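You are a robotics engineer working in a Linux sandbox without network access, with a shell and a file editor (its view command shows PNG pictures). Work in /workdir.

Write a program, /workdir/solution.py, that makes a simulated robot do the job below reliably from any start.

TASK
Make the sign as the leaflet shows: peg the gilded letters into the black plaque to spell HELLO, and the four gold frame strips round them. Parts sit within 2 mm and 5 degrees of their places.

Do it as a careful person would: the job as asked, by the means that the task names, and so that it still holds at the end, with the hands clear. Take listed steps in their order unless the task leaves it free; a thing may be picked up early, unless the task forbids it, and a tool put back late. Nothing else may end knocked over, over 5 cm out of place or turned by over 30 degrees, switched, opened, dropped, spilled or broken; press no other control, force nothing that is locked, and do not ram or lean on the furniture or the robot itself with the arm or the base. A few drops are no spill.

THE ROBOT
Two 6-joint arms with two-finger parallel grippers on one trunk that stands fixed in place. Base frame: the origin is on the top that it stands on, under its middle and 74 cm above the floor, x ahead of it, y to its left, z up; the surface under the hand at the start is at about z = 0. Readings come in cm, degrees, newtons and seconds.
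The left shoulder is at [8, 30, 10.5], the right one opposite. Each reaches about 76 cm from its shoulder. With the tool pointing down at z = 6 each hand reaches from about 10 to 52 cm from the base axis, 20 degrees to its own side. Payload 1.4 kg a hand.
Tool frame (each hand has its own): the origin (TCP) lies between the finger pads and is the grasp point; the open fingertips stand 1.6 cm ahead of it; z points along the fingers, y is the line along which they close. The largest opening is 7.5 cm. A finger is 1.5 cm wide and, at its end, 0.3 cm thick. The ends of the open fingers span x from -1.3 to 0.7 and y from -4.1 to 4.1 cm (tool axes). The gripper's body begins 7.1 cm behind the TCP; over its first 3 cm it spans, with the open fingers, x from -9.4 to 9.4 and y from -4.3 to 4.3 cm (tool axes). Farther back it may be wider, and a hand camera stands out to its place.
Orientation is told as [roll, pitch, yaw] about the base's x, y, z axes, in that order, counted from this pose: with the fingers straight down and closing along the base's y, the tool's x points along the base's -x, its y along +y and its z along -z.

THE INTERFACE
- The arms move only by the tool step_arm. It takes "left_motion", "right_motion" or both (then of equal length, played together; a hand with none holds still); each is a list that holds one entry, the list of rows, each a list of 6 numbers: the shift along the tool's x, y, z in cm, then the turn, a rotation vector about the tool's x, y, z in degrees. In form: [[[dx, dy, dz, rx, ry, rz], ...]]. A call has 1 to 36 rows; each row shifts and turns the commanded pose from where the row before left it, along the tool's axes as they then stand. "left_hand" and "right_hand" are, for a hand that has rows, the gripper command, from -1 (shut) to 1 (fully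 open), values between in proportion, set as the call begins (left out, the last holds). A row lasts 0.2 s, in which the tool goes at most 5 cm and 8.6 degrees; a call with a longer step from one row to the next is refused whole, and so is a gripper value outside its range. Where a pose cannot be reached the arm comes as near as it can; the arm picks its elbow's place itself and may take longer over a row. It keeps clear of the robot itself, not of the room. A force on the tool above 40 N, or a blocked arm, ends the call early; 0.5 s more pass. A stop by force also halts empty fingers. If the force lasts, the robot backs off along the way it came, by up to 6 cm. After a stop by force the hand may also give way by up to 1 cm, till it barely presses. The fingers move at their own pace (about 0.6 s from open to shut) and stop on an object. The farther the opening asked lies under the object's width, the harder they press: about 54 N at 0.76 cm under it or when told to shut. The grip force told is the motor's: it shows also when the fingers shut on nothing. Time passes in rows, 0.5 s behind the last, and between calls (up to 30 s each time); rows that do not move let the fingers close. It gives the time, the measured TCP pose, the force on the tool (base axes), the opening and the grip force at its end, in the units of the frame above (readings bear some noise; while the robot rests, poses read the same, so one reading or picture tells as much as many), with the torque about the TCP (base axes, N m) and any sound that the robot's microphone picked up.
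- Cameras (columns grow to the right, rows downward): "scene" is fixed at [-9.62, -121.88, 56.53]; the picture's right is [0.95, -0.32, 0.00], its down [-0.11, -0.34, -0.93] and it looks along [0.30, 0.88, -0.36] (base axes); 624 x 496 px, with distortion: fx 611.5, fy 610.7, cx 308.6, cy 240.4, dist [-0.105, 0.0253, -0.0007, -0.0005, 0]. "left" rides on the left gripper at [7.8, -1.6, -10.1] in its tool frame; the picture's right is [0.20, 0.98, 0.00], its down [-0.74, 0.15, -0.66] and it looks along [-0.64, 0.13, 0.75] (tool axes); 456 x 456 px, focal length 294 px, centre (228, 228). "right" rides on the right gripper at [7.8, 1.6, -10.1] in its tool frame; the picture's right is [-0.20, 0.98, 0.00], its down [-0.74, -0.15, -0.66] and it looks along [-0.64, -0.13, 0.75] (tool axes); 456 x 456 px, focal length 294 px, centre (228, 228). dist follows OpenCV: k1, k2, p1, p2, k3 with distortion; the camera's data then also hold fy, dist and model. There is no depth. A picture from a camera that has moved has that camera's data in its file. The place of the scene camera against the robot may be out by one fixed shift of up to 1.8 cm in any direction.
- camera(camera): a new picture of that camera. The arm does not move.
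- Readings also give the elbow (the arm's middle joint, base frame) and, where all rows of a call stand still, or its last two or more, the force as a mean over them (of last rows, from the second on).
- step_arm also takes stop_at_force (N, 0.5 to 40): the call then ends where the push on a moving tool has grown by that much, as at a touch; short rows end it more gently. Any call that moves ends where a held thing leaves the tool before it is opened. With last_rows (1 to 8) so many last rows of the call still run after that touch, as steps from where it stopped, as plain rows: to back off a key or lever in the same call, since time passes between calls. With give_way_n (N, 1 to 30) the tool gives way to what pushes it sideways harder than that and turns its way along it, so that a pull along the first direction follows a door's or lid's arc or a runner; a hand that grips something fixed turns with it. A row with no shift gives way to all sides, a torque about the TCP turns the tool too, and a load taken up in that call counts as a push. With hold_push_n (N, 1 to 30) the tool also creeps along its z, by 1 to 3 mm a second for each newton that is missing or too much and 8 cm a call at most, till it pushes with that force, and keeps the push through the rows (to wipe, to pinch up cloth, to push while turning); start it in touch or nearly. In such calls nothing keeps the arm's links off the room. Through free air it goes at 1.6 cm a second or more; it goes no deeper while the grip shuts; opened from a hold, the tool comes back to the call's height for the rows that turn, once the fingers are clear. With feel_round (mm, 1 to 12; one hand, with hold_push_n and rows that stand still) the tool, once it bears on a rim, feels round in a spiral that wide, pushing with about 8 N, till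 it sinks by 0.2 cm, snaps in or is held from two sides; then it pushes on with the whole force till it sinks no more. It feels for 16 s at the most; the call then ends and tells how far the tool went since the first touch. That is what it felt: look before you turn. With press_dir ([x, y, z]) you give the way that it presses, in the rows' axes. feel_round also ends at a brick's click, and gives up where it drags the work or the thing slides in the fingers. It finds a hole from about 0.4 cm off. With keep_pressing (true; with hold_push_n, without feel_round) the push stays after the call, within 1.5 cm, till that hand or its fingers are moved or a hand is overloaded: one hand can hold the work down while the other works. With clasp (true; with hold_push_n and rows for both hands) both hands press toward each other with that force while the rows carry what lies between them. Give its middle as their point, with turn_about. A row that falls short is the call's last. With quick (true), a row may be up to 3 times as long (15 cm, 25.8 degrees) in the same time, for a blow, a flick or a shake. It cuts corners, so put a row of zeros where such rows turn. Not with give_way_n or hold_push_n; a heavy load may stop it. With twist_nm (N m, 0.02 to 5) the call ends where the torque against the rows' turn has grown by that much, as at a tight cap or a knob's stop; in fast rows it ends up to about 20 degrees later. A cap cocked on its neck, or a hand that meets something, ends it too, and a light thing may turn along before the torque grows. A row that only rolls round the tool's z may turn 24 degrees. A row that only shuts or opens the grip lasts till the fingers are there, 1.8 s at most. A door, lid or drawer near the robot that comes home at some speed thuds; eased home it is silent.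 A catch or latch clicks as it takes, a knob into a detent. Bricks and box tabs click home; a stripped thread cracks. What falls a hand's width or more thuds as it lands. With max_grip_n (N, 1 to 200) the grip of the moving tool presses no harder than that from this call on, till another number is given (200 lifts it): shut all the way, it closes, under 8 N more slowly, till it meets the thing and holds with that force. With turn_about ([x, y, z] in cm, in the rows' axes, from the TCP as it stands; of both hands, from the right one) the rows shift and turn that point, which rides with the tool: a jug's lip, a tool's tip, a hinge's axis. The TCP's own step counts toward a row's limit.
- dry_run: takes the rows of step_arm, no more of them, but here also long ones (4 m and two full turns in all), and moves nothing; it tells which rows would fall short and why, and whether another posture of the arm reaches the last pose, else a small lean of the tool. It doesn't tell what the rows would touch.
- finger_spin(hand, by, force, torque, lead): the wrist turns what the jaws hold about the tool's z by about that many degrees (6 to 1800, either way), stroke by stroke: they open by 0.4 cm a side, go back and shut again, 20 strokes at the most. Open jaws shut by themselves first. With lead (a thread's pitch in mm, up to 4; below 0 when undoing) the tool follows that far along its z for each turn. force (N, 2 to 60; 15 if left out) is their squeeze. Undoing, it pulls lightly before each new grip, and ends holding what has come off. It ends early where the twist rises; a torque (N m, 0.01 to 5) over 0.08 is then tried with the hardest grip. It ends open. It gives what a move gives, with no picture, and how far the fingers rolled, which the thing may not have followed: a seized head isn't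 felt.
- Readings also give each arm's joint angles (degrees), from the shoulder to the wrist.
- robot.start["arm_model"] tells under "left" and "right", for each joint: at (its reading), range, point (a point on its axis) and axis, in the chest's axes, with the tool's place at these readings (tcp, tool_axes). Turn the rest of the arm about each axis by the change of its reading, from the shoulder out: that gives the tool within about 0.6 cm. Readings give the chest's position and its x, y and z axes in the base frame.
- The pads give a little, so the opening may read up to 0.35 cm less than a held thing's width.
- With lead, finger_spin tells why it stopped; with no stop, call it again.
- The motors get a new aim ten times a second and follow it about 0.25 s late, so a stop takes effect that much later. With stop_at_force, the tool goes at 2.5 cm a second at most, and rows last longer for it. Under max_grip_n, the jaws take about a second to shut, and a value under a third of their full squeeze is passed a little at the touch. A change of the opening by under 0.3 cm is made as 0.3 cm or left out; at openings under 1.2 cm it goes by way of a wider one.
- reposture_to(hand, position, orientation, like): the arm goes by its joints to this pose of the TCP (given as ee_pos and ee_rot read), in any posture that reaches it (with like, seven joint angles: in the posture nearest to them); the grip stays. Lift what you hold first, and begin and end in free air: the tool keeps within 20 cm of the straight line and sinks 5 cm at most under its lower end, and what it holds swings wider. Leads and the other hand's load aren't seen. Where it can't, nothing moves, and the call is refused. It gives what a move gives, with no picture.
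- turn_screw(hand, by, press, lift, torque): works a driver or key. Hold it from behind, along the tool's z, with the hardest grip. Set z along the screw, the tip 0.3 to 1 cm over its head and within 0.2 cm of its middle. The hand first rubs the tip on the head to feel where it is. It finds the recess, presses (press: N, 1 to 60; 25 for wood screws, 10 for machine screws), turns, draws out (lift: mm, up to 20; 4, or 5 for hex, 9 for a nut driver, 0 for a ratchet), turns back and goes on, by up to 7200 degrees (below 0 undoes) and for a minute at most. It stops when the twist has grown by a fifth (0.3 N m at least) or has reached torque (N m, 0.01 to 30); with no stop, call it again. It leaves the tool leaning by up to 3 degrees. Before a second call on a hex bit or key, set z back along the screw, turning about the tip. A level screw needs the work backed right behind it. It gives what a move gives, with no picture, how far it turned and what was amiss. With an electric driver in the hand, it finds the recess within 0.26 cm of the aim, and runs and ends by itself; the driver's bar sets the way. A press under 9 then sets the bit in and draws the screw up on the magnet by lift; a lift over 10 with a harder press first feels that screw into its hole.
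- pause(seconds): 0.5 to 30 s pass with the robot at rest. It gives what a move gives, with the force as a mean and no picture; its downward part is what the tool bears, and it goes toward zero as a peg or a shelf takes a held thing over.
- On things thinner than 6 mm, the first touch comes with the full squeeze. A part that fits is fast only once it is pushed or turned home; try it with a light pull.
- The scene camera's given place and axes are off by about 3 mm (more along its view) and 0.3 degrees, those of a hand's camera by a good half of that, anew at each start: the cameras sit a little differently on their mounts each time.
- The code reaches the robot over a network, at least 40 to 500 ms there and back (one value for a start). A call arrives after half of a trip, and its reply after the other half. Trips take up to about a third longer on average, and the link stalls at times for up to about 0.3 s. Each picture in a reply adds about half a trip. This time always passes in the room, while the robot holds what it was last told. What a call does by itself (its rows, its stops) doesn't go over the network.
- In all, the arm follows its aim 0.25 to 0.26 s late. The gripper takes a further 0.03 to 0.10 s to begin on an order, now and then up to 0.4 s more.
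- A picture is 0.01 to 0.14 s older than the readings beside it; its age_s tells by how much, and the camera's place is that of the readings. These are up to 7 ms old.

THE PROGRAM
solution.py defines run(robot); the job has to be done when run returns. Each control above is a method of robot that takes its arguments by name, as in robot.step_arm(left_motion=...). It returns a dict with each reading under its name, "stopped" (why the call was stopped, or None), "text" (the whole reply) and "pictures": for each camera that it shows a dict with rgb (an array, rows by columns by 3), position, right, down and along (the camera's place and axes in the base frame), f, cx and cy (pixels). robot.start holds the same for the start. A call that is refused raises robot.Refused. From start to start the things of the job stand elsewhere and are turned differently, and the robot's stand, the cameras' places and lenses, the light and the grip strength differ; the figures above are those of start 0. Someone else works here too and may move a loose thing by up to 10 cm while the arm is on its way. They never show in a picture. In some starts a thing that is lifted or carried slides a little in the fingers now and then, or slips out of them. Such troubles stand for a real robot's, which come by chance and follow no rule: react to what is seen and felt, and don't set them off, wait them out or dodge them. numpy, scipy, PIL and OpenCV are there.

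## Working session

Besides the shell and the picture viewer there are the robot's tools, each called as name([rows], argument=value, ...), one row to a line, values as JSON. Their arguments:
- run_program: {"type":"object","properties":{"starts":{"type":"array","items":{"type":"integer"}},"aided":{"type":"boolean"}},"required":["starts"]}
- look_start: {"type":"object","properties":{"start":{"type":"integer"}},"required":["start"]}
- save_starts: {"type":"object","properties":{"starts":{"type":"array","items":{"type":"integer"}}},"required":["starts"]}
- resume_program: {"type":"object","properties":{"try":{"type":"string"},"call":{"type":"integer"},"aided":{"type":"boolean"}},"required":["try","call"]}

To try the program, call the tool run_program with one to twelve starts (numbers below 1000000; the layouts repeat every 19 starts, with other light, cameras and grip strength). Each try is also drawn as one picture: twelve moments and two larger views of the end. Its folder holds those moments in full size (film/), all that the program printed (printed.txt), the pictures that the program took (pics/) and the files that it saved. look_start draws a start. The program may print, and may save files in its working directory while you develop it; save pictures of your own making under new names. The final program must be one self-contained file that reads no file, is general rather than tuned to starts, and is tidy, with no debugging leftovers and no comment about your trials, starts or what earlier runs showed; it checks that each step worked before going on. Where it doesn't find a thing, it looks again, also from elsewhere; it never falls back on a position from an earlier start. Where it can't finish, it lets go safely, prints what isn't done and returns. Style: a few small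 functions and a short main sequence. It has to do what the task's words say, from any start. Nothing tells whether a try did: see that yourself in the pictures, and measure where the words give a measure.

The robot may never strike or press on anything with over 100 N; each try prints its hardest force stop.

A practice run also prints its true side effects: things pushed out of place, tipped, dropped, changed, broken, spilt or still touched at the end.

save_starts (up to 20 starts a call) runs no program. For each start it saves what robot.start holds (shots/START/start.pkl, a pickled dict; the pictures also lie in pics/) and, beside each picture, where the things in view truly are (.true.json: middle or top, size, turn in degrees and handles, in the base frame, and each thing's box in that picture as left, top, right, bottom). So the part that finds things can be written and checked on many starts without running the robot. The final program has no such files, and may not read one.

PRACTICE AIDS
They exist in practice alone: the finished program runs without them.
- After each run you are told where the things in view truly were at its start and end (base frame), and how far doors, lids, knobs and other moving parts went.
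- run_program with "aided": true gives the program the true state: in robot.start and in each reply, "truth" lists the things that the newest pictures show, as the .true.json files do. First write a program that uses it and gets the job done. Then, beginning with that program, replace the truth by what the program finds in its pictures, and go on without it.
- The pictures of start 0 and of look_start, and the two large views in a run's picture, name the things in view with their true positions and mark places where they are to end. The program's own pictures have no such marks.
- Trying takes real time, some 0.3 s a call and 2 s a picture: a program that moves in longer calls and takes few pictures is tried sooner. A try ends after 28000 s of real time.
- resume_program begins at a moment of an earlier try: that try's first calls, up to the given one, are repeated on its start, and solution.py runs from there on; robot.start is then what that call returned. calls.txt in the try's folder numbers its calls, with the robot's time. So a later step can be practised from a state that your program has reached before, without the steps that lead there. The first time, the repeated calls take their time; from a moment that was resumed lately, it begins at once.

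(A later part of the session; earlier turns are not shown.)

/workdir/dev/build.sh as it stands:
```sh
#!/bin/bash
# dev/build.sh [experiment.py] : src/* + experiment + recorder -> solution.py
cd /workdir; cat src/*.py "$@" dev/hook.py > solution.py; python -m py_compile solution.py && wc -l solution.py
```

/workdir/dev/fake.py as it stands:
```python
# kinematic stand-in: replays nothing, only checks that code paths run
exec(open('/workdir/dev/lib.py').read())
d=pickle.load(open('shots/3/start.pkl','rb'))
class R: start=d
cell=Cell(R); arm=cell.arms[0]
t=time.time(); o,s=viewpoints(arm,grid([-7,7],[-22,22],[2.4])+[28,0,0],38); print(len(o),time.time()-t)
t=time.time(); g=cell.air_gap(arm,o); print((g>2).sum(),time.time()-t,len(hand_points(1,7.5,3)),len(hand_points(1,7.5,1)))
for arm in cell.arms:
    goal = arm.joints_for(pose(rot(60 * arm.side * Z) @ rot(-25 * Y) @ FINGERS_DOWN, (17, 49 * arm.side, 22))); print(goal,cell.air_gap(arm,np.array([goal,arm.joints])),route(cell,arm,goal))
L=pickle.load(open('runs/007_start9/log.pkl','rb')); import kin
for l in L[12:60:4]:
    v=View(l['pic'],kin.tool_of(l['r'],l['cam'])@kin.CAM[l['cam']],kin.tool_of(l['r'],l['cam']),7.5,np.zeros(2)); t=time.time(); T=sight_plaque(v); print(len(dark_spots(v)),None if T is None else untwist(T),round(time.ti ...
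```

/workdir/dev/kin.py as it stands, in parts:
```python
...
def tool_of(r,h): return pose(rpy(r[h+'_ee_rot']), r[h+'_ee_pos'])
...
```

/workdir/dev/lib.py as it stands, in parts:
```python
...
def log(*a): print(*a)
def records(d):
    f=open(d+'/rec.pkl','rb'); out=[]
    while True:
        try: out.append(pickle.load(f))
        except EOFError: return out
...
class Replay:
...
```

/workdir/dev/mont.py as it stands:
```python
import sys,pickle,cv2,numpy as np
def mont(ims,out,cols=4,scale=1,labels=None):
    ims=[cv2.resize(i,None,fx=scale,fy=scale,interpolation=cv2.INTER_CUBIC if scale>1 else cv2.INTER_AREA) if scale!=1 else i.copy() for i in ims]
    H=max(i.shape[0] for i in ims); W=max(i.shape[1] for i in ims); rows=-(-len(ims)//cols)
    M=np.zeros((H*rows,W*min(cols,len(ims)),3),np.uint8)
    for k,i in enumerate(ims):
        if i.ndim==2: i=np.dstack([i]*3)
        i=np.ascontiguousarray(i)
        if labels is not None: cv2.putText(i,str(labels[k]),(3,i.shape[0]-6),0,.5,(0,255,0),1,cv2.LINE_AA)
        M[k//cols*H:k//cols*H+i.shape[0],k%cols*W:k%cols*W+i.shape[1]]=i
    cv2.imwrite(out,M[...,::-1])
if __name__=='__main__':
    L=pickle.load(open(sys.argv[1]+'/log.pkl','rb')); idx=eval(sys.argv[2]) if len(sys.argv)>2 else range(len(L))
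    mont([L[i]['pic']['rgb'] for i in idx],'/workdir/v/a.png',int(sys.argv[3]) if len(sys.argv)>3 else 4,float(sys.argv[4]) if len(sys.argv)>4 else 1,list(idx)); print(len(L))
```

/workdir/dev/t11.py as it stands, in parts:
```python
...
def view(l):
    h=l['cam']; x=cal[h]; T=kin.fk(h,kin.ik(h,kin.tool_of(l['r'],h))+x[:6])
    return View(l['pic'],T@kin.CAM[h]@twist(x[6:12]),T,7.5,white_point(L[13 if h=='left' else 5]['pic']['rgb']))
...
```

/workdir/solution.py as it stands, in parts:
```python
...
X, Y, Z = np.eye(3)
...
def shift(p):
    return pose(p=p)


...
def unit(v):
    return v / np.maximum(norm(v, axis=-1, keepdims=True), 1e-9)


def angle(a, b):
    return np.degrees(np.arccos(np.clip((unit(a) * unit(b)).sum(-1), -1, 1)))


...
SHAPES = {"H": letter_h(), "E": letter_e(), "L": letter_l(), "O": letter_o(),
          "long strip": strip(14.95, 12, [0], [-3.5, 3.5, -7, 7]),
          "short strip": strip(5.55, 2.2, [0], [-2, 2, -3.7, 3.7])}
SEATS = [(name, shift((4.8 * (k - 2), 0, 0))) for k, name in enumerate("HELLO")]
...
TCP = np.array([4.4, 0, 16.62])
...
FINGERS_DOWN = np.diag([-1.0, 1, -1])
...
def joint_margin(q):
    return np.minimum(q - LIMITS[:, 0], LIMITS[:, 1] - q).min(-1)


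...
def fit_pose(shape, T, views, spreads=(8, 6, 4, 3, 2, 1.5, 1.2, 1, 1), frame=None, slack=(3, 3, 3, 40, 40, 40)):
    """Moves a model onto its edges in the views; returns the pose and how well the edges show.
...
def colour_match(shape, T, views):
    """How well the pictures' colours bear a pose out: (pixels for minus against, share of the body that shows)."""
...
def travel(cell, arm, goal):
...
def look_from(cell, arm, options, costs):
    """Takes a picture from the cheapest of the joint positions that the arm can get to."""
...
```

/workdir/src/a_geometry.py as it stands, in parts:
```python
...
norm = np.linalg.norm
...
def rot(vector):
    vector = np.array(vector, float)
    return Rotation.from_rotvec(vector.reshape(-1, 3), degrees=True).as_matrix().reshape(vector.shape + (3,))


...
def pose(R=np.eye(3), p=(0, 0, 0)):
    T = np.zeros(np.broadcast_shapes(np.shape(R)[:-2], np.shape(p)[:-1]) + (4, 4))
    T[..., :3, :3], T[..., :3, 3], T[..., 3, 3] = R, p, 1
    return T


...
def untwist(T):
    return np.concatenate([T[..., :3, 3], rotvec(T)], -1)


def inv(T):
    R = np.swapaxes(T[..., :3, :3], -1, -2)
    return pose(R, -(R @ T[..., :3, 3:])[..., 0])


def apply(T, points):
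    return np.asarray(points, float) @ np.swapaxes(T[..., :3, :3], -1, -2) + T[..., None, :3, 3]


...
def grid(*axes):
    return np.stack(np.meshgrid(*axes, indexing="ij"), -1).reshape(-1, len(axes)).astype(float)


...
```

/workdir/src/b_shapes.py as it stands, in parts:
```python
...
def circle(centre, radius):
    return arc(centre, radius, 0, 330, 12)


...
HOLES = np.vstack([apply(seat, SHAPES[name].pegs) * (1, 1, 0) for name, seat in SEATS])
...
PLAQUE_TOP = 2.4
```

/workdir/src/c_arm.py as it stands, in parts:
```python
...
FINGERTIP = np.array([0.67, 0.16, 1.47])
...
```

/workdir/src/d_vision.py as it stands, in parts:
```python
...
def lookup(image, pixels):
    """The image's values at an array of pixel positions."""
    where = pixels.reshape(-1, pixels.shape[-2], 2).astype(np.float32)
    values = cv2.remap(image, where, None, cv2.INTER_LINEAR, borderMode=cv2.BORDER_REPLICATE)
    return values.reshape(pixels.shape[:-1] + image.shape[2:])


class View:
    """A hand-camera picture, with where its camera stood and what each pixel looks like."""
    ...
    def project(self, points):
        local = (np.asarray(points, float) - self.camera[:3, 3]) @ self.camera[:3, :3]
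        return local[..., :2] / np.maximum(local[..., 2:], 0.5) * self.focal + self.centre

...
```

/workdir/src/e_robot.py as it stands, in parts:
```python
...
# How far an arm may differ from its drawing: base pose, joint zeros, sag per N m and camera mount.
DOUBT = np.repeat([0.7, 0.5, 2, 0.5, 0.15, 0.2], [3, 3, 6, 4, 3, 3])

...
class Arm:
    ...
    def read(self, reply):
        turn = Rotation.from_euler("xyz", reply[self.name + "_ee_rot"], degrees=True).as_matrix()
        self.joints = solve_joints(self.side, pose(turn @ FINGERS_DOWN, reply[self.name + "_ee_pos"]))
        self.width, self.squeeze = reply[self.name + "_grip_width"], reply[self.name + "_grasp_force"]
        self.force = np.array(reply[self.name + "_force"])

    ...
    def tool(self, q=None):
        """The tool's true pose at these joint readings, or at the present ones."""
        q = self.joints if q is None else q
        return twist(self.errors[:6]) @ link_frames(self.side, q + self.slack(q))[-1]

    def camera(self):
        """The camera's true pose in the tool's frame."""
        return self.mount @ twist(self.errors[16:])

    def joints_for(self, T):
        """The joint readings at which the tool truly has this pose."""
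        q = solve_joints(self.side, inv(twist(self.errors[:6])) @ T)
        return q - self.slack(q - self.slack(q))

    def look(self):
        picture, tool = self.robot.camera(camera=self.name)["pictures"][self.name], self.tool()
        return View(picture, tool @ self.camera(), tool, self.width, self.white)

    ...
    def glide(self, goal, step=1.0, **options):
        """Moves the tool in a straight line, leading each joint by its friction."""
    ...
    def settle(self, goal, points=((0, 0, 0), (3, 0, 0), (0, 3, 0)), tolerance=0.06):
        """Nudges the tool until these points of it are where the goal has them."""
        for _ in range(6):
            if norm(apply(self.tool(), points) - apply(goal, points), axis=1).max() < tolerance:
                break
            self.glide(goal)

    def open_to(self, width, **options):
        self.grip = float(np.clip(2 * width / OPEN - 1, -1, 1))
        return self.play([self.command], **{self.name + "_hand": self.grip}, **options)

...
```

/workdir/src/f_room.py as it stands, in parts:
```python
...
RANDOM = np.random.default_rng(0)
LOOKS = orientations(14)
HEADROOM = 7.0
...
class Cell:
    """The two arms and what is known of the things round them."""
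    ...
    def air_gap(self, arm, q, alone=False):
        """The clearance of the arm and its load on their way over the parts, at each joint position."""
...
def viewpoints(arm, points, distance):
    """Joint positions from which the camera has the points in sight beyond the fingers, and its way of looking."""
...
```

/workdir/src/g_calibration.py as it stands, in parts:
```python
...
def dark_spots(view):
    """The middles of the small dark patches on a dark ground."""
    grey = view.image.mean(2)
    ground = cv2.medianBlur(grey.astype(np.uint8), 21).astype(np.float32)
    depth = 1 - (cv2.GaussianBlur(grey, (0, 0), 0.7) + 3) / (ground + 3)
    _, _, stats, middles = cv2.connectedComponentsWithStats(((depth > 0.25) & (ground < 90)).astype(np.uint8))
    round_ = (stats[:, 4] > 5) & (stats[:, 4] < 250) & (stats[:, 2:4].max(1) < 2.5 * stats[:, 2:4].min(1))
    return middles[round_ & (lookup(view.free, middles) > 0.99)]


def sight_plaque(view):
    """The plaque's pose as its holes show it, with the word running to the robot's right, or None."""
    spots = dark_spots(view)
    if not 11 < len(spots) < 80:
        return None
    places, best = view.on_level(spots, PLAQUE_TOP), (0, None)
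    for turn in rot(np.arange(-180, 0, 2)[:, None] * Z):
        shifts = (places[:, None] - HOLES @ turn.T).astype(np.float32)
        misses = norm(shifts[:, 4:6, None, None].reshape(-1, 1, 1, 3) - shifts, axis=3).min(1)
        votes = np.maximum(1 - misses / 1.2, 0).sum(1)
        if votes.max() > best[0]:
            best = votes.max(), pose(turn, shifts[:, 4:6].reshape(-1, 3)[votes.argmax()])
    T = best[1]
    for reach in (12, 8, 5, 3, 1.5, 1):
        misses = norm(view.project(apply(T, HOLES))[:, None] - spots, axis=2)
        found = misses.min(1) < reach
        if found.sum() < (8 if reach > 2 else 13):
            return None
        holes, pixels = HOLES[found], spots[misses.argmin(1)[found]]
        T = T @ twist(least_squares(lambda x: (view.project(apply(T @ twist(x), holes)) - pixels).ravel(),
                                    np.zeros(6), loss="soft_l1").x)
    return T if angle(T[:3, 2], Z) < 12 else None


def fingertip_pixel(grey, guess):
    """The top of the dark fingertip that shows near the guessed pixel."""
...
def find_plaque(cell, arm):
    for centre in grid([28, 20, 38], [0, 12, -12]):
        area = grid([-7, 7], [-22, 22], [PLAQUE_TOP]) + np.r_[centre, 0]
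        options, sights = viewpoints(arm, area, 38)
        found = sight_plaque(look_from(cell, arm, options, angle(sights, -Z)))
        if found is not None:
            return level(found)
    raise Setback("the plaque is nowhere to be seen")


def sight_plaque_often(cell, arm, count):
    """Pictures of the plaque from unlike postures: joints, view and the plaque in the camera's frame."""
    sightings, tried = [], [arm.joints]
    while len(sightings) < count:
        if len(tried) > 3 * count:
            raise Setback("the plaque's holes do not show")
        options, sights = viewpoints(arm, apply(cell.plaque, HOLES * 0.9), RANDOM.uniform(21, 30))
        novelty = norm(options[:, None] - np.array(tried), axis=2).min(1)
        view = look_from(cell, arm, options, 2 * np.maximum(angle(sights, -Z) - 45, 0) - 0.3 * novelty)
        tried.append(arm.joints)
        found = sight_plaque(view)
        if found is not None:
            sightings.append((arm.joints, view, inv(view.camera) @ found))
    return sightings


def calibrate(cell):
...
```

```bash
cd /workdir && cat > dev/t17.py <<'E'
exec(open('/workdir/dev/lib.py').read())
L=pickle.load(open('runs/007_start9/log.pkl','rb')); import kin
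ims=[]
for l in L[24:60:4]:
    v=View(l['pic'],kin.tool_of(l['r'],l['cam'])@kin.CAM[l['cam']],kin.tool_of(l['r'],l['cam']),7.5,np.zeros(2)); T=sight_plaque(v)
    im=np.clip((v.rgb/255.)**.6*280,0,255).astype(np.uint8)[:260].copy()
    for p in dark_spots(v): cv2.circle(im,tuple(p.round().astype(int)),6,(0,255,0) if T is not None else (255,0,0),1)
    ims.append(im)
mont(ims,'v/a.png',3)
E
python dev/t17.py
```

```text
(no output)
```

View /workdir/v/a.png

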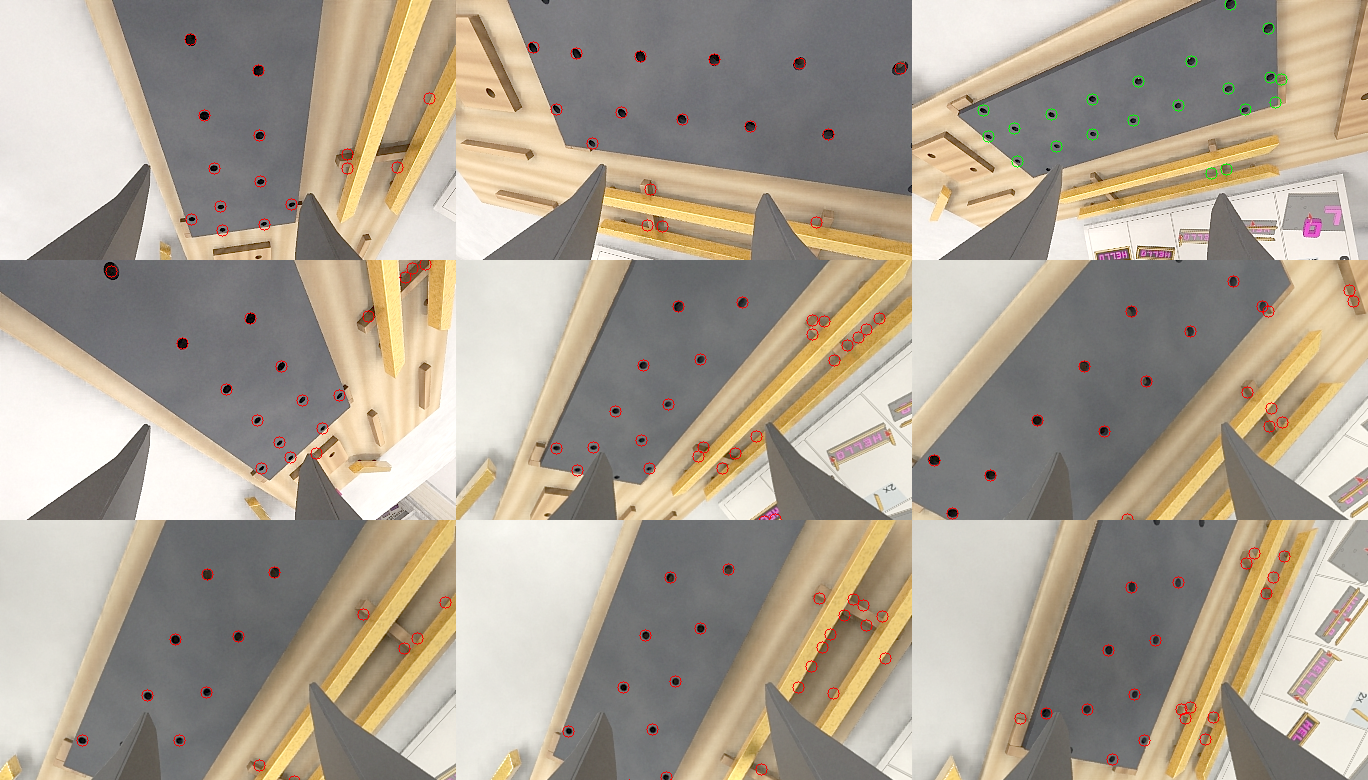

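```bash
cd /workdir && python - <<'E'
p='/workdir/src/g_calibration.py'; s=open(p).read()
s=s.replace('''    return middles[round_ & (lookup(view.free, middles) > 0.99)]
''','''    black = cv2.blur(view.maps["black"], (13, 13))
    return middles[round_ & (lookup(view.free, middles) > 0.99) & (lookup(black, middles) > 0.35)]
''')
s=s.replace("if not 11 < len(spots) < 80:","if not 8 < len(spots) < 60:")
s=s.replace('''    for turn in rot(np.arange(-180, 0, 2)[:, None] * Z):
        shifts = (places[:, None] - HOLES @ turn.T).astype(np.float32)
        misses = norm(shifts[:, 4:6, None, None].reshape(-1, 1, 1, 3) - shifts, axis=3).min(1)
        votes = np.maximum(1 - misses / 1.2, 0).sum(1)
        if votes.max() > best[0]:
            best = votes.max(), pose(turn, shifts[:, 4:6].reshape(-1, 3)[votes.argmax()])
''','''    for turn in rot(np.arange(-180, 0, 2)[:, None] * Z):
        shifts = (places[:, None] - HOLES @ turn.T).astype(np.float32)
        trials = shifts[:, 2:8].reshape(-1, 3)
        votes = np.maximum(1 - norm(trials[:, None, None] - shifts, axis=3).min(1) / 1.2, 0).sum(1)
        if votes.max() > best[0]:
            best = votes.max(), pose(turn, trials[votes.argmax()])
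''')
s=s.replace("if found.sum() < (8 if reach > 2 else 13):","if found.sum() < 9 or reach < 2 and found[10:].sum() < 3:")
s=s.replace('''    for centre in grid([28, 20, 38], [0, 12, -12]):
        area = grid([-7, 7], [-22, 22], [PLAQUE_TOP]) + np.r_[centre, 0]
        options, sights = viewpoints(arm, area, 38)
''','''    for centre in grid([28, 20, 38], [0, 12, -12]):
        area = grid([-6, 6], [-16, 16], [PLAQUE_TOP]) + np.r_[centre, 0]
        options, sights = viewpoints(arm, area, 34)
''')
s=s.replace('''        options, sights = viewpoints(arm, apply(cell.plaque, HOLES * 0.9), RANDOM.uniform(21, 30))
''','''        holes = HOLES[HOLES[:, 0] * (len(tried) % 3 - 1) > -4]
        options, sights = viewpoints(arm, apply(cell.plaque, holes), RANDOM.uniform(22, 30))
''')
open(p,'w').write(s)
E
sed -i 's/grid(\[-7,7\],\[-22,22\],\[2.4\])+\[28,0,0\],38/grid([-6,6],[-16,16],[2.4])+[28,0,0],34/; s/np.zeros(2))/white_point(d["pictures"]["left"]["rgb"]))/; s/shots\/3/shots\/9/' dev/fake.py
cat >> dev/fake.py <<'E'
for P in ((30,10),(25,-10),(30,-15)):
  for arm in cell.arms:
    print(P,arm.name,[ (cell.air_gap(arm,viewpoints(arm,apply(pose(rot(-90*Z),(*P,2.4)),HOLES[HOLES[:,0]*k>-4]),dd)[0],True)>2).sum() if len(viewpoints(arm,apply(pose(rot(-90*Z),(*P,2.4)),HOLES[HOLES[:,0]*k>-4]),dd)[0])>3 else 0 for k in (-1,0,1) for dd in (22,26,30)])
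E
python dev/fake.py
```

```text
13 0.0046901702880859375
5 0.013691902160644531 100 354
[ 59.92 -20.39  99.84  75.55  -0.03  -0.07] [7.01 3.14] [array([ 59.92, -20.39,  99.84,  75.55,  -0.03,  -0.07])]
[-59.92 -20.39  99.84  75.55   0.03   0.07] [7.01 3.13] [array([-59.92, -20.39,  99.84,  75.55,   0.03,   0.07])]
15 [ 30.     0.6    1.8   -2.51   2.4  -86.36] 0.1
18 [ 30.08   0.6    1.89  -1.97   2.62 -86.28] 0.14
13 [ 29.93   1.     1.99  -1.35   3.06 -86.1 ] 0.09
11 [ 30.19   1.4    2.02  -0.51   2.09 -85.86] 0.07
12 [ 29.7    0.52   2.21  -1.84   3.07 -86.29] 0.08
18 [ 30.5    1.4    1.78  -1.25   1.72 -86.18] 0.13
15 [ 30.45   1.19   1.52  -1.86   2.19 -86.61] 0.1
11 [ 29.     0.86   2.29  -0.56   3.46 -88.84] 0.07
12 [ 29.6    0.72   3.37   2.32   2.92 -88.62] 0.08
10 None 0.06
11 [ 29.71   1.11   3.52   2.1    3.54 -89.52] 0.09
9 [ 29.11   1.07   3.3    1.45   1.74 -87.62] 0.06
(30, 10) left [np.int64(31), np.int64(49), np.int64(27), np.int64(1), np.int64(10), np.int64(9), np.int64(34), np.int64(54), np.int64(62)]
(30, 10) right [np.int64(24), np.int64(45), np.int64(53), 0, np.int64(5), np.int64(8), np.int64(25), np.int64(67), np.int64(103)]
(25, -10) left [np.int64(21), np.int64(70), np.int64(106), np.int64(1), np.int64(2), np.int64(9), np.int64(32), np.int64(51), np.int64(66)]
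(25, -10) right [np.int64(34), np.int64(48), np.int64(36), np.int64(1), np.int64(7), np.int64(7), np.int64(25), np.int64(21), np.int64(4)]
(30, -15) left [np.int64(28), np.int64(78), np.int64(109), np.int64(0), np.int64(7), np.int64(7), np.int64(24), np.int64(50), np.int64(55)]
(30, -15) right [np.int64(41), np.int64(49), np.int64(45), np.int64(1), np.int64(12), np.int64(9), np.int64(34), np.int64(31), np.int64(13)]
```

```bash
cd /workdir && sed -i 's/LOOKS = orientations(14)/LOOKS = orientations(8)/' src/f_room.py && dev/build.sh dev/x1.py
```

```text
921 solution.py
```

run_program(starts=[3])

```text
start 3: the program ran to its end; ended at 220 s after 128 calls; force stops 0; side effects: none; picture: runs/008_start3/film.png
truly, at the start (base frame, cm): gilded letter middle [29.4, -38.3, 2.2], turned 124.0 degrees; gilded letter middle [20.3, 24.5, 1.1], turned 165.0 degrees; gilded letter middle [51.7, 20.5, 1.1], turned -80.0 degrees; gilded letter middle [27.8, 34.6, 1.1], turned 101.0 degrees; gilded letter middle [36.3, 35.6, 1.1], turned -151.0 degrees; long frame strip middle [40.7, -5.0, 2.4], turned -90.0 degrees; long frame strip middle [45.5, -5.0, 2.4], turned 90.0 degrees; short frame strip middle [37.2, -43.5, 1.3], turned 136.0 degrees; short frame strip middle [37.6, -23.9, 1.7], turned 161.0 degrees; black sign plaque middle [30.1, -5.0, 1.8], turned -90.0 degrees; sign project board middle [35.7, -5.0, 1.1], turned -90.0 degrees; sign leaflet middle [61.5, -7.7, 13.3], turned -93.0 degrees; thread spool middle [65.7, 62.0, 2.2], turned 90.0 degrees
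truly, at the end (base frame, cm): gilded letter middle [29.4, -38.3, 2.2], turned 124.0 degrees; gilded letter middle [20.3, 24.5, 1.1], turned 165.0 degrees; gilded letter middle [51.7, 20.5, 1.1], turned -80.0 degrees; gilded letter middle [27.8, 34.6, 1.1], turned 101.0 degrees; gilded letter middle [36.3, 35.6, 1.1], turned -151.0 degrees; long frame strip middle [40.7, -5.0, 2.4], turned -90.0 degrees; long frame strip middle [45.5, -5.0, 2.4], turned 90.0 degrees; short frame strip middle [37.2, -43.5, 1.3], turned 136.0 degrees; short frame strip middle [37.6, -23.9, 1.7], turned 161.0 degrees; black sign plaque middle [30.1, -5.0, 1.8], turned -90.0 degrees; sign project board middle [35.7, -5.0, 1.1], turned -90.0 degrees; sign leaflet middle [61.5, -7.7, 13.3], turned -93.0 degrees
```

```bash
cd /workdir; cut -c1-420 runs/008_start3/log.txt
```

```text
[56 135] left rms [0.05 0.05 0.03 0.13 0.08 0.08] [ 0.04 -0.02 -0.21  0.13 -1.05 -0.01  0.09  0.26  0.19 -0.87  0.97 -2.23  0.02  0.08  0.13  0.52 -0.09 -0.02  0.71  0.04  0.04 -0.  ] 1.0032029151916504
[56 135] right rms [0.04 0.04 0.05 0.19 0.28 0.09] [-0.04  0.02 -0.32  0.14 -1.    0.    0.24  0.2   0.04  0.18  1.09 -3.14  0.04 -0.    0.35  0.7  -0.09 -0.11 -0.07 -0.25  0.13 -0.22] 1.0046958923339844
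[56 135] [ 29.95  -5.34   2.4   -0.    -0.   -90.11]
[58 140] 0 [-0.01 -0.    0.15  0.06  0.28  0.43] lead [ 0.2   0.07  0.13 -0.32  0.62  0.43] F [ 2.  -0.4  2. ]
[59 141] 1 [-0.01 -0.06  0.09 -0.03  0.08 -0.07] lead [ 0.33 -0.19 -0.   -0.18  0.68 -0.26] F [ 3.9  2.3 -0.6]
[60 142] 2 [ 0.04 -0.   -0.01 -0.02 -0.03 -0.17] lead [ 0.28 -0.08 -0.22  0.4   0.68  0.57] F [ 3.4  2.1 -0.6]
[61 144] 3 [ 0.04 -0.03  0.    0.08 -0.02 -0.17] lead [ 0.23  0.2  -0.34  0.41  0.6   0.69] F [-1.3 -0.9 -0.8]
[62 144] 4 [ 0.08  0.17 -0.08 -0.12 -0.04 -0.07] lead [-0.06  0.3  -0.27  0.34 -0.39  0.47] F [-1.8 -0.8 -1. ]
[63 146] 0 [ 0.03  0.02 -0.1   0.17 -0.02 -0.02] lead [-0.2   0.32 -0.06  0.06 -0.63  0.35] F [-4.2 -1.9 -0.6]
[64 147] 1 [ 0.09 -0.    0.17  0.04  0.38  0.08] lead [-0.19  0.08 -0.06 -0.3  -0.49 -0.52] F [2.3 1.9 1.2]
[65 148] 2 [ 0.04 -0.1   0.06  0.06  0.08  0.08] lead [-0.06 -0.07 -0.34  0.44  0.46 -0.47] F [ 3.6  2.  -0.2]
[66 149] 3 [ 0.07  0.02 -0.01  0.07  0.08 -0.12] lead [-0.05 -0.06 -0.35  0.33  0.45 -0.45] F [-0.5 -0.5 -2. ]
[67 150] 4 [-0.16  0.04 -0.1  -0.11 -0.33 -0.01] lead [-0.02 -0.03 -0.09 -0.31  0.39 -0.4 ] F [-2.8 -0.7 -0.4]
[68 151] 0 [ 0.13  0.07  0.03  0.37  0.35 -0.11] lead [-0.36 -0.42  0.38 -0.8  -0.63  0.26] F [4.5 2.2 0. ]
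[69 152] 1 [-0.04 -0.02  0.01 -0.5  -0.3   0.28] lead [-0.12 -0.01 -0.12 -0.21 -0.34 -0.52] F [3.9 2.5 1.1]
[70 153] 2 [ 0.09  0.07 -0.02 -0.01 -0.06 -0.21] lead [-0.18  0.26 -0.23  0.39  0.46 -0.53] F [-3.9 -2.  -0.6]
[71 154] 3 [-0.05 -0.04  0.02  0.19 -0.05 -0.12] lead [-0.19  0.13 -0.12  0.36  0.26 -0.43] F [-3.4 -2.2 -1.3]
[72 156] 4 [ 0.05 -0.05  0.02  0.09  0.04 -0.01] lead [-0.19 -0.06 -0.    0.34 -0.54  0.47] F [3.7 1.8 0. ]
[73 157] 0 [-0.02  0.01  0.03  0.15  0.16  0.09] lead [ 0.04 -0.37  0.32 -0.54  0.44  0.37] F [4.4 2.6 0.1]
[74 158] 1 [ 0.01  0.01  0.02  0.06 -0.04 -0.01] lead [-0.02 -0.36  0.27 -0.5   0.37 -0.5 ] F [ 3.4  1.  -0.6]
[75 159] 2 [ 0.09  0.07 -0.   -0.15  0.05 -0.11] lead [-0.15 -0.26  0.14 -0.43 -0.33 -0.53] F [3.  1.6 1.1]
[76 160] 3 [ 0.04 -0.13  0.04  0.05  0.06  0.09] lead [ 0.03  0.25 -0.37  0.41  0.47 -0.44] F [-2.7 -1.3 -2.4]
[77 161] 4 [ 0.08  0.09  0.01  0.16 -0.04  0.09] lead [-0.23  0.27 -0.4   0.37  0.31  0.09] F [-3.2 -2.9 -0.7]
[78 162] 0 [ 0.01 -0.19 -0.04 -0.22 -0.19  0.46] lead [ 0.15  0.76 -0.92  0.66 -0.38 -0.54] F [-3.9 -1.8 -0.2]
[79 163] 1 [-0.04  0.01 -0.1   0.17  0.14 -0.14] lead [ 0.12  0.54 -0.25  0.18  0.39 -0.43] F [-4.1 -1.7  0.2]
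[80 164] 2 [ 0.09 -0.05  0.    0.06  0.32  0.06] lead [ 0.18 -0.19  0.13 -0.63 -0.38  0.46] F [2.5 1.3 0.2]
[81 165] 3 [-0.07 -0.06  0.03 -0.11 -0.28  0.06] lead [ 0.31  0.   -0.13 -0.26  0.44  0.53] F [ 2.   0.8 -1.3]
[82 166] 4 [-0.02 -0.09 -0.02  0.08 -0.07  0.06] lead [ 0.41  0.21 -0.18  0.35  0.34  0.57] F [-1.  -0.7 -1.2]
[83 168] 0 [ 0.01 -0.14  0.    0.18  0.18  0.06] lead [ 0.14 -0.18  0.15  0.14 -0.55  0.71] F [4.  2.4 0. ]
[84 169] 1 [0.09 0.02 0.05 0.08 0.17 0.06] lead [ 0.04 -0.23  0.08 -0.42 -0.54  0.55] F [-1.  -0.1 -0.3]
[85 170] 2 [ 0.03  0.07 -0.01 -0.11 -0.04 -0.04] lead [-0.15 -0.17 -0.14 -0.36 -0.46 -0.52] F [ 0.4 -1.2 -1.6]
[86 171] 3 [ 0.02 -0.12 -0.01  0.09 -0.03 -0.04] lead [-0.03  0.26 -0.29  0.35  0.38 -0.35] F [ 0.7  0.9 -0.7]
[87 172] 4 [ 0.14  0.    0.03 -0.02  0.16 -0.04] lead [-0.03  0.36 -0.52  0.33 -0.38  0.42] F [2.6 0.  0.2]
[88 173] 0 [-0.08  0.11 -0.01 -0.24 -0.03  0.16] lead [ 0.07 -0.22 -0.36  0.45  0.67  0.32] F [ 1.1  0.  -1. ]
[89 174] 1 [ 0.14 -0.08  0.1   0.14  0.19  0.05] lead [ 0.07 -0.15 -0.25  0.5   0.64 -0.52] F [ 3.8  1.9 -0.2]
[90 175] 2 [ 0.11 -0.09  0.12  0.14  0.19  0.15] lead [ 0.12  0.15 -0.6   0.59  0.61 -0.63] F [-2.2 -1.4 -1.2]
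[91 176] 3 [-0.09 -0.04 -0.03 -0.04 -0.12 -0.34] lead [ 0.2   0.13 -0.48  0.61  0.58 -0.21] F [-1.4 -0.4 -0.2]
[92 177] 4 [ 0.06 -0.11  0.1   0.35 -0.   -0.35] lead [ 0.12  0.12 -0.11  0.67  0.28  0.72] F [1.8 1.3 0.4]
[93 178] 0 [ 0.03 -0.02  0.07  0.15 -0.2   0.05] lead [-0.15  0.03 -0.2  -0.08 -0.7  -0.6 ] F [3.5 2.5 1. ]
[94 180] 1 [-0.03 -0.   -0.05 -0.36  0.08 -0.05] lead [ 0.06  0.17 -0.17  0.38 -0.34 -0.36] F [-3.4 -1.  -0.7]
[95 181] 2 [ 0.01 -0.   -0.06 -0.07  0.09 -0.05] lead [ 0.09  0.17 -0.06  0.2   0.58  0.54] F [-2.7 -2.4 -1.2]
[96 182] 3 [ 0.02  0.05 -0.02 -0.06 -0.01 -0.05] lead [ 0.02  0.2   0.12 -0.36  0.63  0.52] F [ 0.8 -0.5  2.9]
[97 183] 4 [-0.05 -0.04  0.    0.03  0.09  0.15] lead [ 0.08  0.08  0.26 -0.47  0.65  0.5 ] F [-2.4 -1.1  0.3]
[99 185] hover [-0.   -0.05 -0.02  0.09 -0.1   0.02] lead [ 0.13  0.23  0.23 -0.47  0.52  0.45] F [0.1 0.3 2.8]
[100 187]   stopped: stopped in row 7 (right hand): the force on the tool changed by as much as was asked; the commanded pose now lies on the row's line, as far along as the tool got
[100 187] touch [0.04 0.06 0.9  0.07 0.09 0.23] lead [0. 0. 0. 0. 0. 0.] F [-0.1  0.2  2.2]
[100 187] t: 187.1
left_ee_pos: [16.84, 49.18, 22.12]
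left_ee_rot: [0.3, -24.8, 60.2]
left_force: [0.1, 0.4, -0.1]
left_moment: [0.03, -0.03, 0.03]
left_grip_width: 7.49
left_grasp_force: 0.2
left_joint angles: [-60.3, -19.9, 0.0, 99.2, 75.9, 90.3, -0.1]
left_elbow: [2.51, 23.88, 35.3]
right_ee_pos: [30.06, -13.81, 4.09]
right_ee_rot: [1.0, 1.1, -3.6]
right_force: [-0.1, 0.2, 2.2]
right_moment: [-0.02, -0.09, 0.04]
right_grip_width: 0.0
right_grasp_force: 40.3
right_joint angles: [28.5, 15.0, 0.0, 107.2, 58.2, 88.6, 32.1]
right_elbow: [13.81, -25.8, 35.99]
right joints allow a turn about the tool's z of: [80.0, -160.0]
chest position: [0.0, 0.0, 10.49]
chest axes: [[1.0, 0.0, 0.0], [0.0, 1.0, 0.0], [0.0, 0.0, 1.0]]
stopped in row 7 (right hand): the force on the tool changed by as much as was asked; the commanded pose now lies on the row's line, as far along as the tool got
[101 187] every row is in reach
[102 189] pause [0.09 0.14 0.9  0.07 0.09 0.13] lead [-0.18  0.   -0.    0.    0.   -0.08] F [ 1.6 -0.9  1.9]
[103 190] up [ 0.03 -0.07  0.22 -0.13 -0.02  0.43] lead [ 0.01 -0.04 -0.74  0.98  0.1  -0.7 ] F [ 0.2  0.5 -2.2]
[109 197] settled [ 0.03  0.07  0.19 -0.11 -0.22  0.13] lead [-0.18 -0.03 -0.42  0.32  0.47  0.21] F [4.2 2.1 0.3]
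[110 198]   stopped: stopped in row 6 (right hand): the force on the tool changed by as much as was asked; the commanded pose now lies on the row's line, as far along as the tool got
[110 198] touch [ 0.05 -0.04  0.9  -0.2  -0.32  0.23] lead [0. 0. 0. 0. 0. 0.] F [-2.9 -1.9  0.1]
[110 198] t: 198.5
left_ee_pos: [16.84, 49.18, 22.12]
left_ee_rot: [0.3, -24.8, 60.2]
left_force: [-0.1, 0.1, 0.3]
left_moment: [0.0, -0.01, 0.03]
left_grip_width: 7.49
left_grasp_force: 0.0
left_joint angles: [-60.3, -19.9, 0.0, 99.2, 75.9, 90.3, -0.1]
left_elbow: [2.51, 23.88, 35.3]
right_ee_pos: [30.05, -13.91, 4.09]
right_ee_rot: [1.3, 0.7, -3.6]
right_force: [-2.9, -1.9, 0.1]
right_moment: [0.0, 0.0, -0.02]
right_grip_width: 0.0
right_grasp_force: 40.1
right_joint angles: [28.3, 14.4, 0.0, 107.9, 57.6, 88.5, 31.9]
right_elbow: [13.5, -25.91, 36.11]
right joints allow a turn about the tool's z of: [80.0, -160.0]
chest position: [0.0, 0.0, 10.49]
chest axes: [[1.0, 0.0, 0.0], [0.0, 1.0, 0.0], [0.0, 0.0, 1.0]]
stopped in row 6 (right hand): the force on the tool changed by as much as was asked; the commanded pose now lies on the row's line, as far along as the tool got
[111 198] every row is in reach
[112 200] pause [-0.12  0.02  0.89 -0.3  -0.42  0.33] lead [ 0.08 -0.23  0.33  0.03  0.03 -0.02] F [-2.2 -1.5 -0.6]
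[113 201] up [-0.18  0.13  0.02 -0.1  -0.21 -0.17] lead [ 0.   -0.5   0.23  0.53  0.03 -0.36] F [-2.5 -1.  -1.3]
[117 206] settled [-0.02 -0.01  0.02 -0.02 -0.   -0.07] lead [-0.08 -0.16  0.12  0.63  0.09 -0.32] F [-1.2 -0.7  0.4]
[118 208]   stopped: stopped in row 9 (right hand): the force on the tool changed by as much as was asked; the commanded pose now lies on the row's line, as far along as the tool got
[118 208] touch [-0.18  0.12  0.94 -0.11 -0.11  0.03] lead [0. 0. 0. 0. 0. 0.] F [-3.9 -2.9 -0.6]
[118 208] t: 208.1
left_ee_pos: [16.84, 49.18, 22.12]
left_ee_rot: [0.3, -24.8, 60.2]
left_force: [-0.6, -0.2, 0.4]
left_moment: [0.01, -0.01, 0.02]
left_grip_width: 7.49
left_grasp_force: 0.0
left_joint angles: [-60.3, -19.9, 0.0, 99.2, 75.9, 90.3, -0.1]
left_elbow: [2.51, 23.88, 35.3]
right_ee_pos: [30.28, -13.75, 4.05]
right_ee_rot: [1.2, 0.9, -3.4]
right_force: [-3.9, -2.9, -0.6]
right_moment: [0.01, 0.0, 0.02]
right_grip_width: 0.0
right_grasp_force: 39.9
right_joint angles: [28.4, 15.3, 0.0, 106.8, 58.0, 88.5, 31.8]
right_elbow: [13.9, -25.69, 36.01]
right joints allow a turn about the tool's z of: [80.0, -160.0]
chest position: [0.0, 0.0, 10.49]
chest axes: [[1.0, 0.0, 0.0], [0.0, 1.0, 0.0], [0.0, 0.0, 1.0]]
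stopped in row 9 (right hand): the force on the tool changed by as much as was asked; the commanded pose now lies on the row's line, as far along as the tool got
[119 208] every row is in reach
[120 210] pause [-0.33  0.11  0.88 -0.21 -0.21  0.13] lead [ 0.17 -0.09  0.28 -0.05  0.03  0.07] F [-3.4 -1.1  0.1]
[121 211] up [-0.04  0.05  0.12  0.18  0.1  -0.08] lead [ 0.06 -0.49  0.06  0.38  0.38  0.04] F [ 0.2 -0.5 -2. ]
[127 218] settled [-0.03  0.01 -0.04 -0.11 -0.11  0.03] lead [ 0.09 -0.16  0.11  0.39 -0.4  -0.44] F [ 2.6  1.5 -1.6]
[128 220] up [-0.07  0.16  0.07 -0.02  0.09 -0.17] lead [-0.09 -0.55  0.2   0.41 -0.34 -0.44] F [-0.3  0.1 -2.1]
[128 220] cpu 9
```

```bash
cd /workdir && cat > dev/t18.py <<'E'
exec(open('/workdir/dev/lib.py').read())
R=Replay(sys.argv[1]); cell=Cell(R); S={}
f=fit_arms
def fit_arms(c,s): S.update(s); f(c,s)
calibrate(cell); ims=[]
for arm in cell.arms:
    j,views,p=zip(*S[arm]); tips = FINGERTIP * [[1, -1, 1], [1, 1, 1]] + np.outer([-0.5, 0.5], arm.width * Y)
    for pc in (50,75,90):
        grey = np.percentile([view.image.max(2) for view in views], pc, axis=0).astype(np.float32)
        for g in views[0].project(apply(views[0].tool, tips)):
            px=fingertip_pixel(grey,g); u,v=np.round(g).astype(int)-20
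            im=cv2.resize(np.dstack([np.clip((grey[v:v+44,u:u+40]/255)**.6*280,0,255)]*3).astype('u1'),None,fx=5,fy=5,interpolation=cv2.INTER_CUBIC)
            for q,c in ((g,(0,255,0)),(px,(255,0,0))): cv2.circle(im,tuple(((q-(u,v)+.5)*5).astype(int)),2,c,-1)
            ims.append(im)
    print(untwist(inv(cell.plaque) @ arm.tool(np.array(j)) @ arm.camera() @ np.array(p)))
mont(ims,'v/a.png',6)
E
python dev/t18.py runs/008_start3
```

```text
[[-0.1   0.03  0.02  0.14  0.17 -0.12]
 [-0.    0.01 -0.03  0.05 -0.01  0.08]
 [ 0.04  0.01 -0.03  0.1  -0.01  0.04]
 [ 0.08  0.03  0.04 -0.   -0.03 -0.11]
 [ 0.01  0.04 -0.01 -0.21 -0.06  0.04]
 [-0.02  0.03 -0.02  0.03 -0.08  0.07]
 [-0.02 -0.07 -0.02  0.02 -0.07 -0.05]
 [ 0.02 -0.03  0.02  0.06 -0.02 -0.12]
 [-0.05  0.06 -0.01 -0.13  0.13  0.03]
 [ 0.12 -0.11 -0.01 -0.06 -0.05 -0.06]
 [-0.04  0.   -0.01 -0.11  0.02  0.1 ]
 [-0.   -0.04  0.08 -0.29  0.08  0.01]
 [-0.01 -0.   -0.01  0.16 -0.05  0.09]]
[[-0.02  0.01 -0.01 -0.24 -0.2  -0.04]
 [ 0.1   0.09 -0.01 -0.04  0.01 -0.05]
 [ 0.02  0.02 -0.04  0.11  0.02 -0.05]
 [-0.03  0.01  0.08  0.26  0.14 -0.01]
 [ 0.03 -0.03  0.12  0.29 -0.93  0.08]
 [ 0.   -0.06 -0.05  0.   -0.15  0.03]
 [-0.03 -0.05  0.01 -0.04  0.11  0.07]
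 [-0.    0.   -0.03  0.1   0.12 -0.07]
 [-0.07  0.04 -0.03  0.05  0.15  0.18]
 [ 0.03 -0.02  0.01 -0.1   0.07 -0.04]
 [-0.01  0.03  0.03 -0.45  0.05 -0.21]
 [-0.04 -0.01 -0.08 -0.06  0.01  0.08]
 [ 0.05 -0.01  0.04 -0.15 -0.07  0.02]]
```

View /workdir/v/a.png

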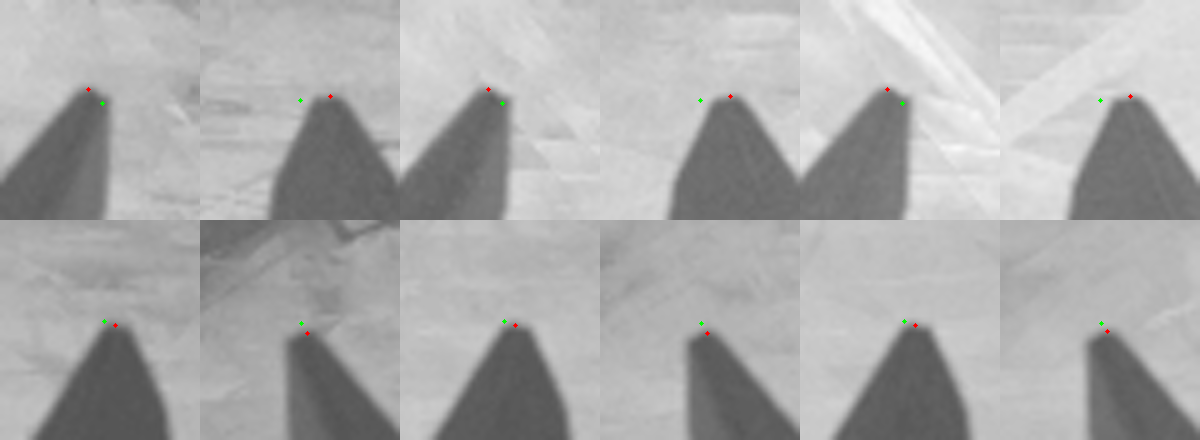

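```bash
cd /workdir
sed -i 's/DOUBT = np.repeat(\[0.7, 0.5, 2, 0.5, 0.15, 0.2\], \[3, 3, 6, 4, 3, 3\])/DOUBT = np.repeat([0.7, 0.5, 2, 0.5, 0.15, 0.3, 0.2], [3, 3, 6, 4, 2, 1, 3])/' src/e_robot.py
cat > dev/res3.py <<'E'
def resumed(robot, d='/workdir/runs/008_start3'):
    first = pickle.load(open(d + '/rec.pkl', 'rb'))[2]
    pics = {c: dict(p, rgb=cv2.imdecode(p['rgb'], 1)) for c, p in first['pictures'].items()}
    now = dict(robot.start); robot.start = dict(first, pictures=pics)
    cell = Cell(robot)
    r = robot.pause(seconds=.5)
    e, m, cell.plaque = pickle.load(open(d + '/cal.pkl', 'rb'))
    for a, x, y in zip(cell.arms, e, m):
        a.errors, a.mount = x, y; a.read(r); a.command = a.joints
    return cell
def inspect0(cell, arm, shape, T, n=3):
    views, seen = [], []
    for k in range(n):
        o, s = viewpoints(arm, apply(T, shape.corners), 21 if shape.length < 20 else 28)
        cost = 2 * np.maximum(angle(s, -Z) - 45, 0) - (np.minimum(angle(s[:, None], np.array(seen)).min(1), 55) if seen else 0)
        v = look_from(cell, arm, o, cost); views.append(v); seen.append(unit(T[:3, 3] - v.camera[:3, 3]))
    T, c = fit_pose(shape, T, views); log('fit', untwist(T), c, colour_match(shape, T, views))
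    return T, views
def rep(arm, tag, G): log(tag, untwist(inv(G) @ arm.tool()), 'lead', arm.command - arm.joints, 'F', arm.force, arm.width, arm.squeeze)
class Held:
    def __init__(s, shape, G): s.shape, s.in_hand = shape, G
def keep(name, x): pickle.dump(x, open(name + '.pkl', 'wb'))
E
cat > dev/x2.py <<'E'
def run(robot):
    cell = resumed(robot); arm = cell.arms[1]; H = SHAPES['H']
    T, V = inspect0(cell, arm, H, pose(rot(124 * Z), (29.4, -38.3, 1.9)))
    seat = cell.plaque @ SEATS[0][1]
    best = None
    for tw in H.twins:
      for yaw in (0, 180):
        for tilt in range(-30, 31, 10):
          for tw2 in H.twins:
            g = pose(rot((90 + yaw) * Z) @ rot(tilt * Y) @ FINGERS_DOWN, (0, 0, 0.7)) @ shift(-0.8 * Z)
            qs = arm.joints_for(np.array([T @ tw @ g, shift(7 * Z) @ T @ tw @ g, seat @ tw2 @ g, shift(7 * Z) @ seat @ tw2 @ g]))
            m = min(joint_margin(qs).min(), 12) - abs(tilt) * .2
            if best is None or m > best[0]: best = m, tilt, T @ tw, g, seat @ tw2
    m, tilt, T, g, seat = best; log('plan', m, tilt)
    G = T @ g
    travel(cell, arm, arm.joints_for(shift(7 * Z) @ G)); arm.open_to(5)
    arm.glide(G @ shift(-3 * Z)); rep(arm, 'pre', G)
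    for k in range(3):
        arm.read(robot.pause(seconds=2)); rep(arm, 'creep', G)
    v = arm.look(); T1, c = fit_pose(H, T, [v], (3, 2, 1.5, 1, 1), slack=(.1, .1, .1, 1, 1, 1)); log('refit', untwist(inv(T) @ T1), c)
    G = T1 @ g; arm.glide(G); arm.settle(G); rep(arm, 'at', G)
    v1 = arm.look()
    arm.open_to(0, max_grip_n=25); rep(arm, 'shut', G); v2 = arm.look()
    h0 = inv(arm.tool()) @ T1
    arm.glide(shift(7 * Z) @ G); rep(arm, 'lift', G)
    v3 = arm.look(); T2, c = fit_pose(H, v3.tool @ h0, [v3], (4, 3, 2, 1.5, 1, 1), v3.tool, (.3, .03, .3, .5, 5, .5)); h = inv(v3.tool) @ T2
    log('in hand', untwist(h @ inv(h0)), untwist(h @ g), c)
    T3, c = fit_pose(H, T2, [v3], (2, 1.5, 1, 1)); log('free fit', untwist(inv(v3.tool) @ T3 @ g), c)
    arm.load = Held(H, h)
    G = seat @ inv(h); travel(cell, arm, arm.joints_for(shift(7 * Z) @ G))
    pegs = apply(h, H.pegs)
    arm.glide(shift(2.5 * Z) @ G); v4 = arm.look()
    arm.glide(shift(1.1 * Z) @ G); arm.settle(shift(1.1 * Z) @ G, pegs); v5 = arm.look()
    def where(tag): log(tag, apply(inv(seat) @ arm.tool(), pegs).ravel() - H.pegs.ravel(), 'F', arm.force, arm.width, arm.squeeze)
    where('hover')
    keep('views', (V, T, v, v1, v2, v3, v4, v5, T1, h, seat))
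    for z in (.9, .7, .5, .3, .1, -.1, -.4, -.8):
        arm.glide(shift(z * Z) @ G, stop_at_force=20); where(z)
    v6 = arm.look()
    arm.open_to(4.6); arm.glide(shift(5 * Z) @ arm.tool()); v7 = arm.look()
    keep('views2', (v6, v7))
E
dev/build.sh dev/res3.py dev/x2.py
```

```text
953 solution.py
```

resume_program(try="008_start3", call=56)

```text
start 3: the program ran to its end; ended at 189 s after 37 calls; force stops 0; side effects: sign h0 is still touched; picture: runs/009_start3/film.png
truly, at the start (base frame, cm): gilded letter middle [29.4, -38.3, 2.2], turned 124.0 degrees; gilded letter middle [20.3, 24.5, 1.1], turned 165.0 degrees; gilded letter middle [51.7, 20.5, 1.1], turned -80.0 degrees; gilded letter middle [27.8, 34.6, 1.1], turned 101.0 degrees; gilded letter middle [36.3, 35.6, 1.1], turned -151.0 degrees; long frame strip middle [40.7, -5.0, 2.4], turned -90.0 degrees; long frame strip middle [45.5, -5.0, 2.4], turned 90.0 degrees; short frame strip middle [37.2, -43.5, 1.3], turned 136.0 degrees; short frame strip middle [37.6, -23.9, 1.7], turned 161.0 degrees; black sign plaque middle [30.1, -5.0, 1.8], turned -90.0 degrees; sign project board middle [35.7, -5.0, 1.1], turned -90.0 degrees; sign leaflet middle [61.5, -7.7, 13.3], turned -93.0 degrees; thread spool middle [65.7, 62.0, 2.2], turned 90.0 degrees
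truly, at the end (base frame, cm): gilded letter middle [30.3, 4.4, 3.7], turned 90.0 degrees; gilded letter middle [20.3, 24.5, 1.1], turned 165.0 degrees; gilded letter middle [51.7, 20.5, 1.1], turned -80.0 degrees; gilded letter middle [27.8, 34.6, 1.1], turned 101.0 degrees; gilded letter middle [36.3, 35.6, 1.1], turned -151.0 degrees; long frame strip middle [40.7, -5.0, 2.4], turned -90.0 degrees; long frame strip middle [45.5, -5.0, 2.4], turned 90.0 degrees; short frame strip middle [37.2, -43.5, 1.3], turned 136.0 degrees; short frame strip middle [37.6, -23.9, 1.7], turned 161.0 degrees; black sign plaque middle [30.1, -5.0, 1.8], turned -90.0 degrees; sign project board middle [35.7, -5.0, 1.1], turned -90.0 degrees; sign leaflet middle [61.5, -7.7, 13.3], turned -93.0 degrees
Traceback (most recent call last):
  File "solution.py", line 950, in run
    try: _run(Recorder(robot))
         ~~~~^^^^^^^^^^^^^^^^^
  File "solution.py", line 916, in run
    keep('views', (V, T, v, v1, v2, v3, v4, v5, T1, h, seat))
    ~~~~^^^^^^^^^^^^^^^^^^^^^^^^^^^^^^^^^^^^^^^^^^^^^^^^^^^^^
  File "solution.py", line 880, in keep
    def keep(name, x): pickle.dump(x, open(name + '.pkl', 'wb'))
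                       ~~~~~~~~~~~^^^^^^^^^^^^^^^^^^^^^^^^^^^^^^
_pickle.PicklingError: Can't pickle <class '<run_path>.View'>: import of module '<run_path>' failed
```

```bash
cd /workdir && sed -i "s/^def keep(name, x).*/def plain(x): return ('view', x.__dict__) if isinstance(x, View) else [plain(y) for y in x] if isinstance(x, (list, tuple)) else x\ndef keep(name, x): pickle.dump(plain(x), open(name + '.pkl', 'wb'))/" dev/res3.py && cat >> dev/lib.py <<'E'
def unplain(x):
    if isinstance(x,tuple) and x[0]=='view':
        v=View.__new__(View); v.__dict__.update(x[1]); return v
    return [unplain(y) for y in x] if isinstance(x,list) else x
def kept(f): return unplain(pickle.load(open(f,'rb')))
E
dev/build.sh dev/res3.py dev/x2.py
```

```text
954 solution.py
```

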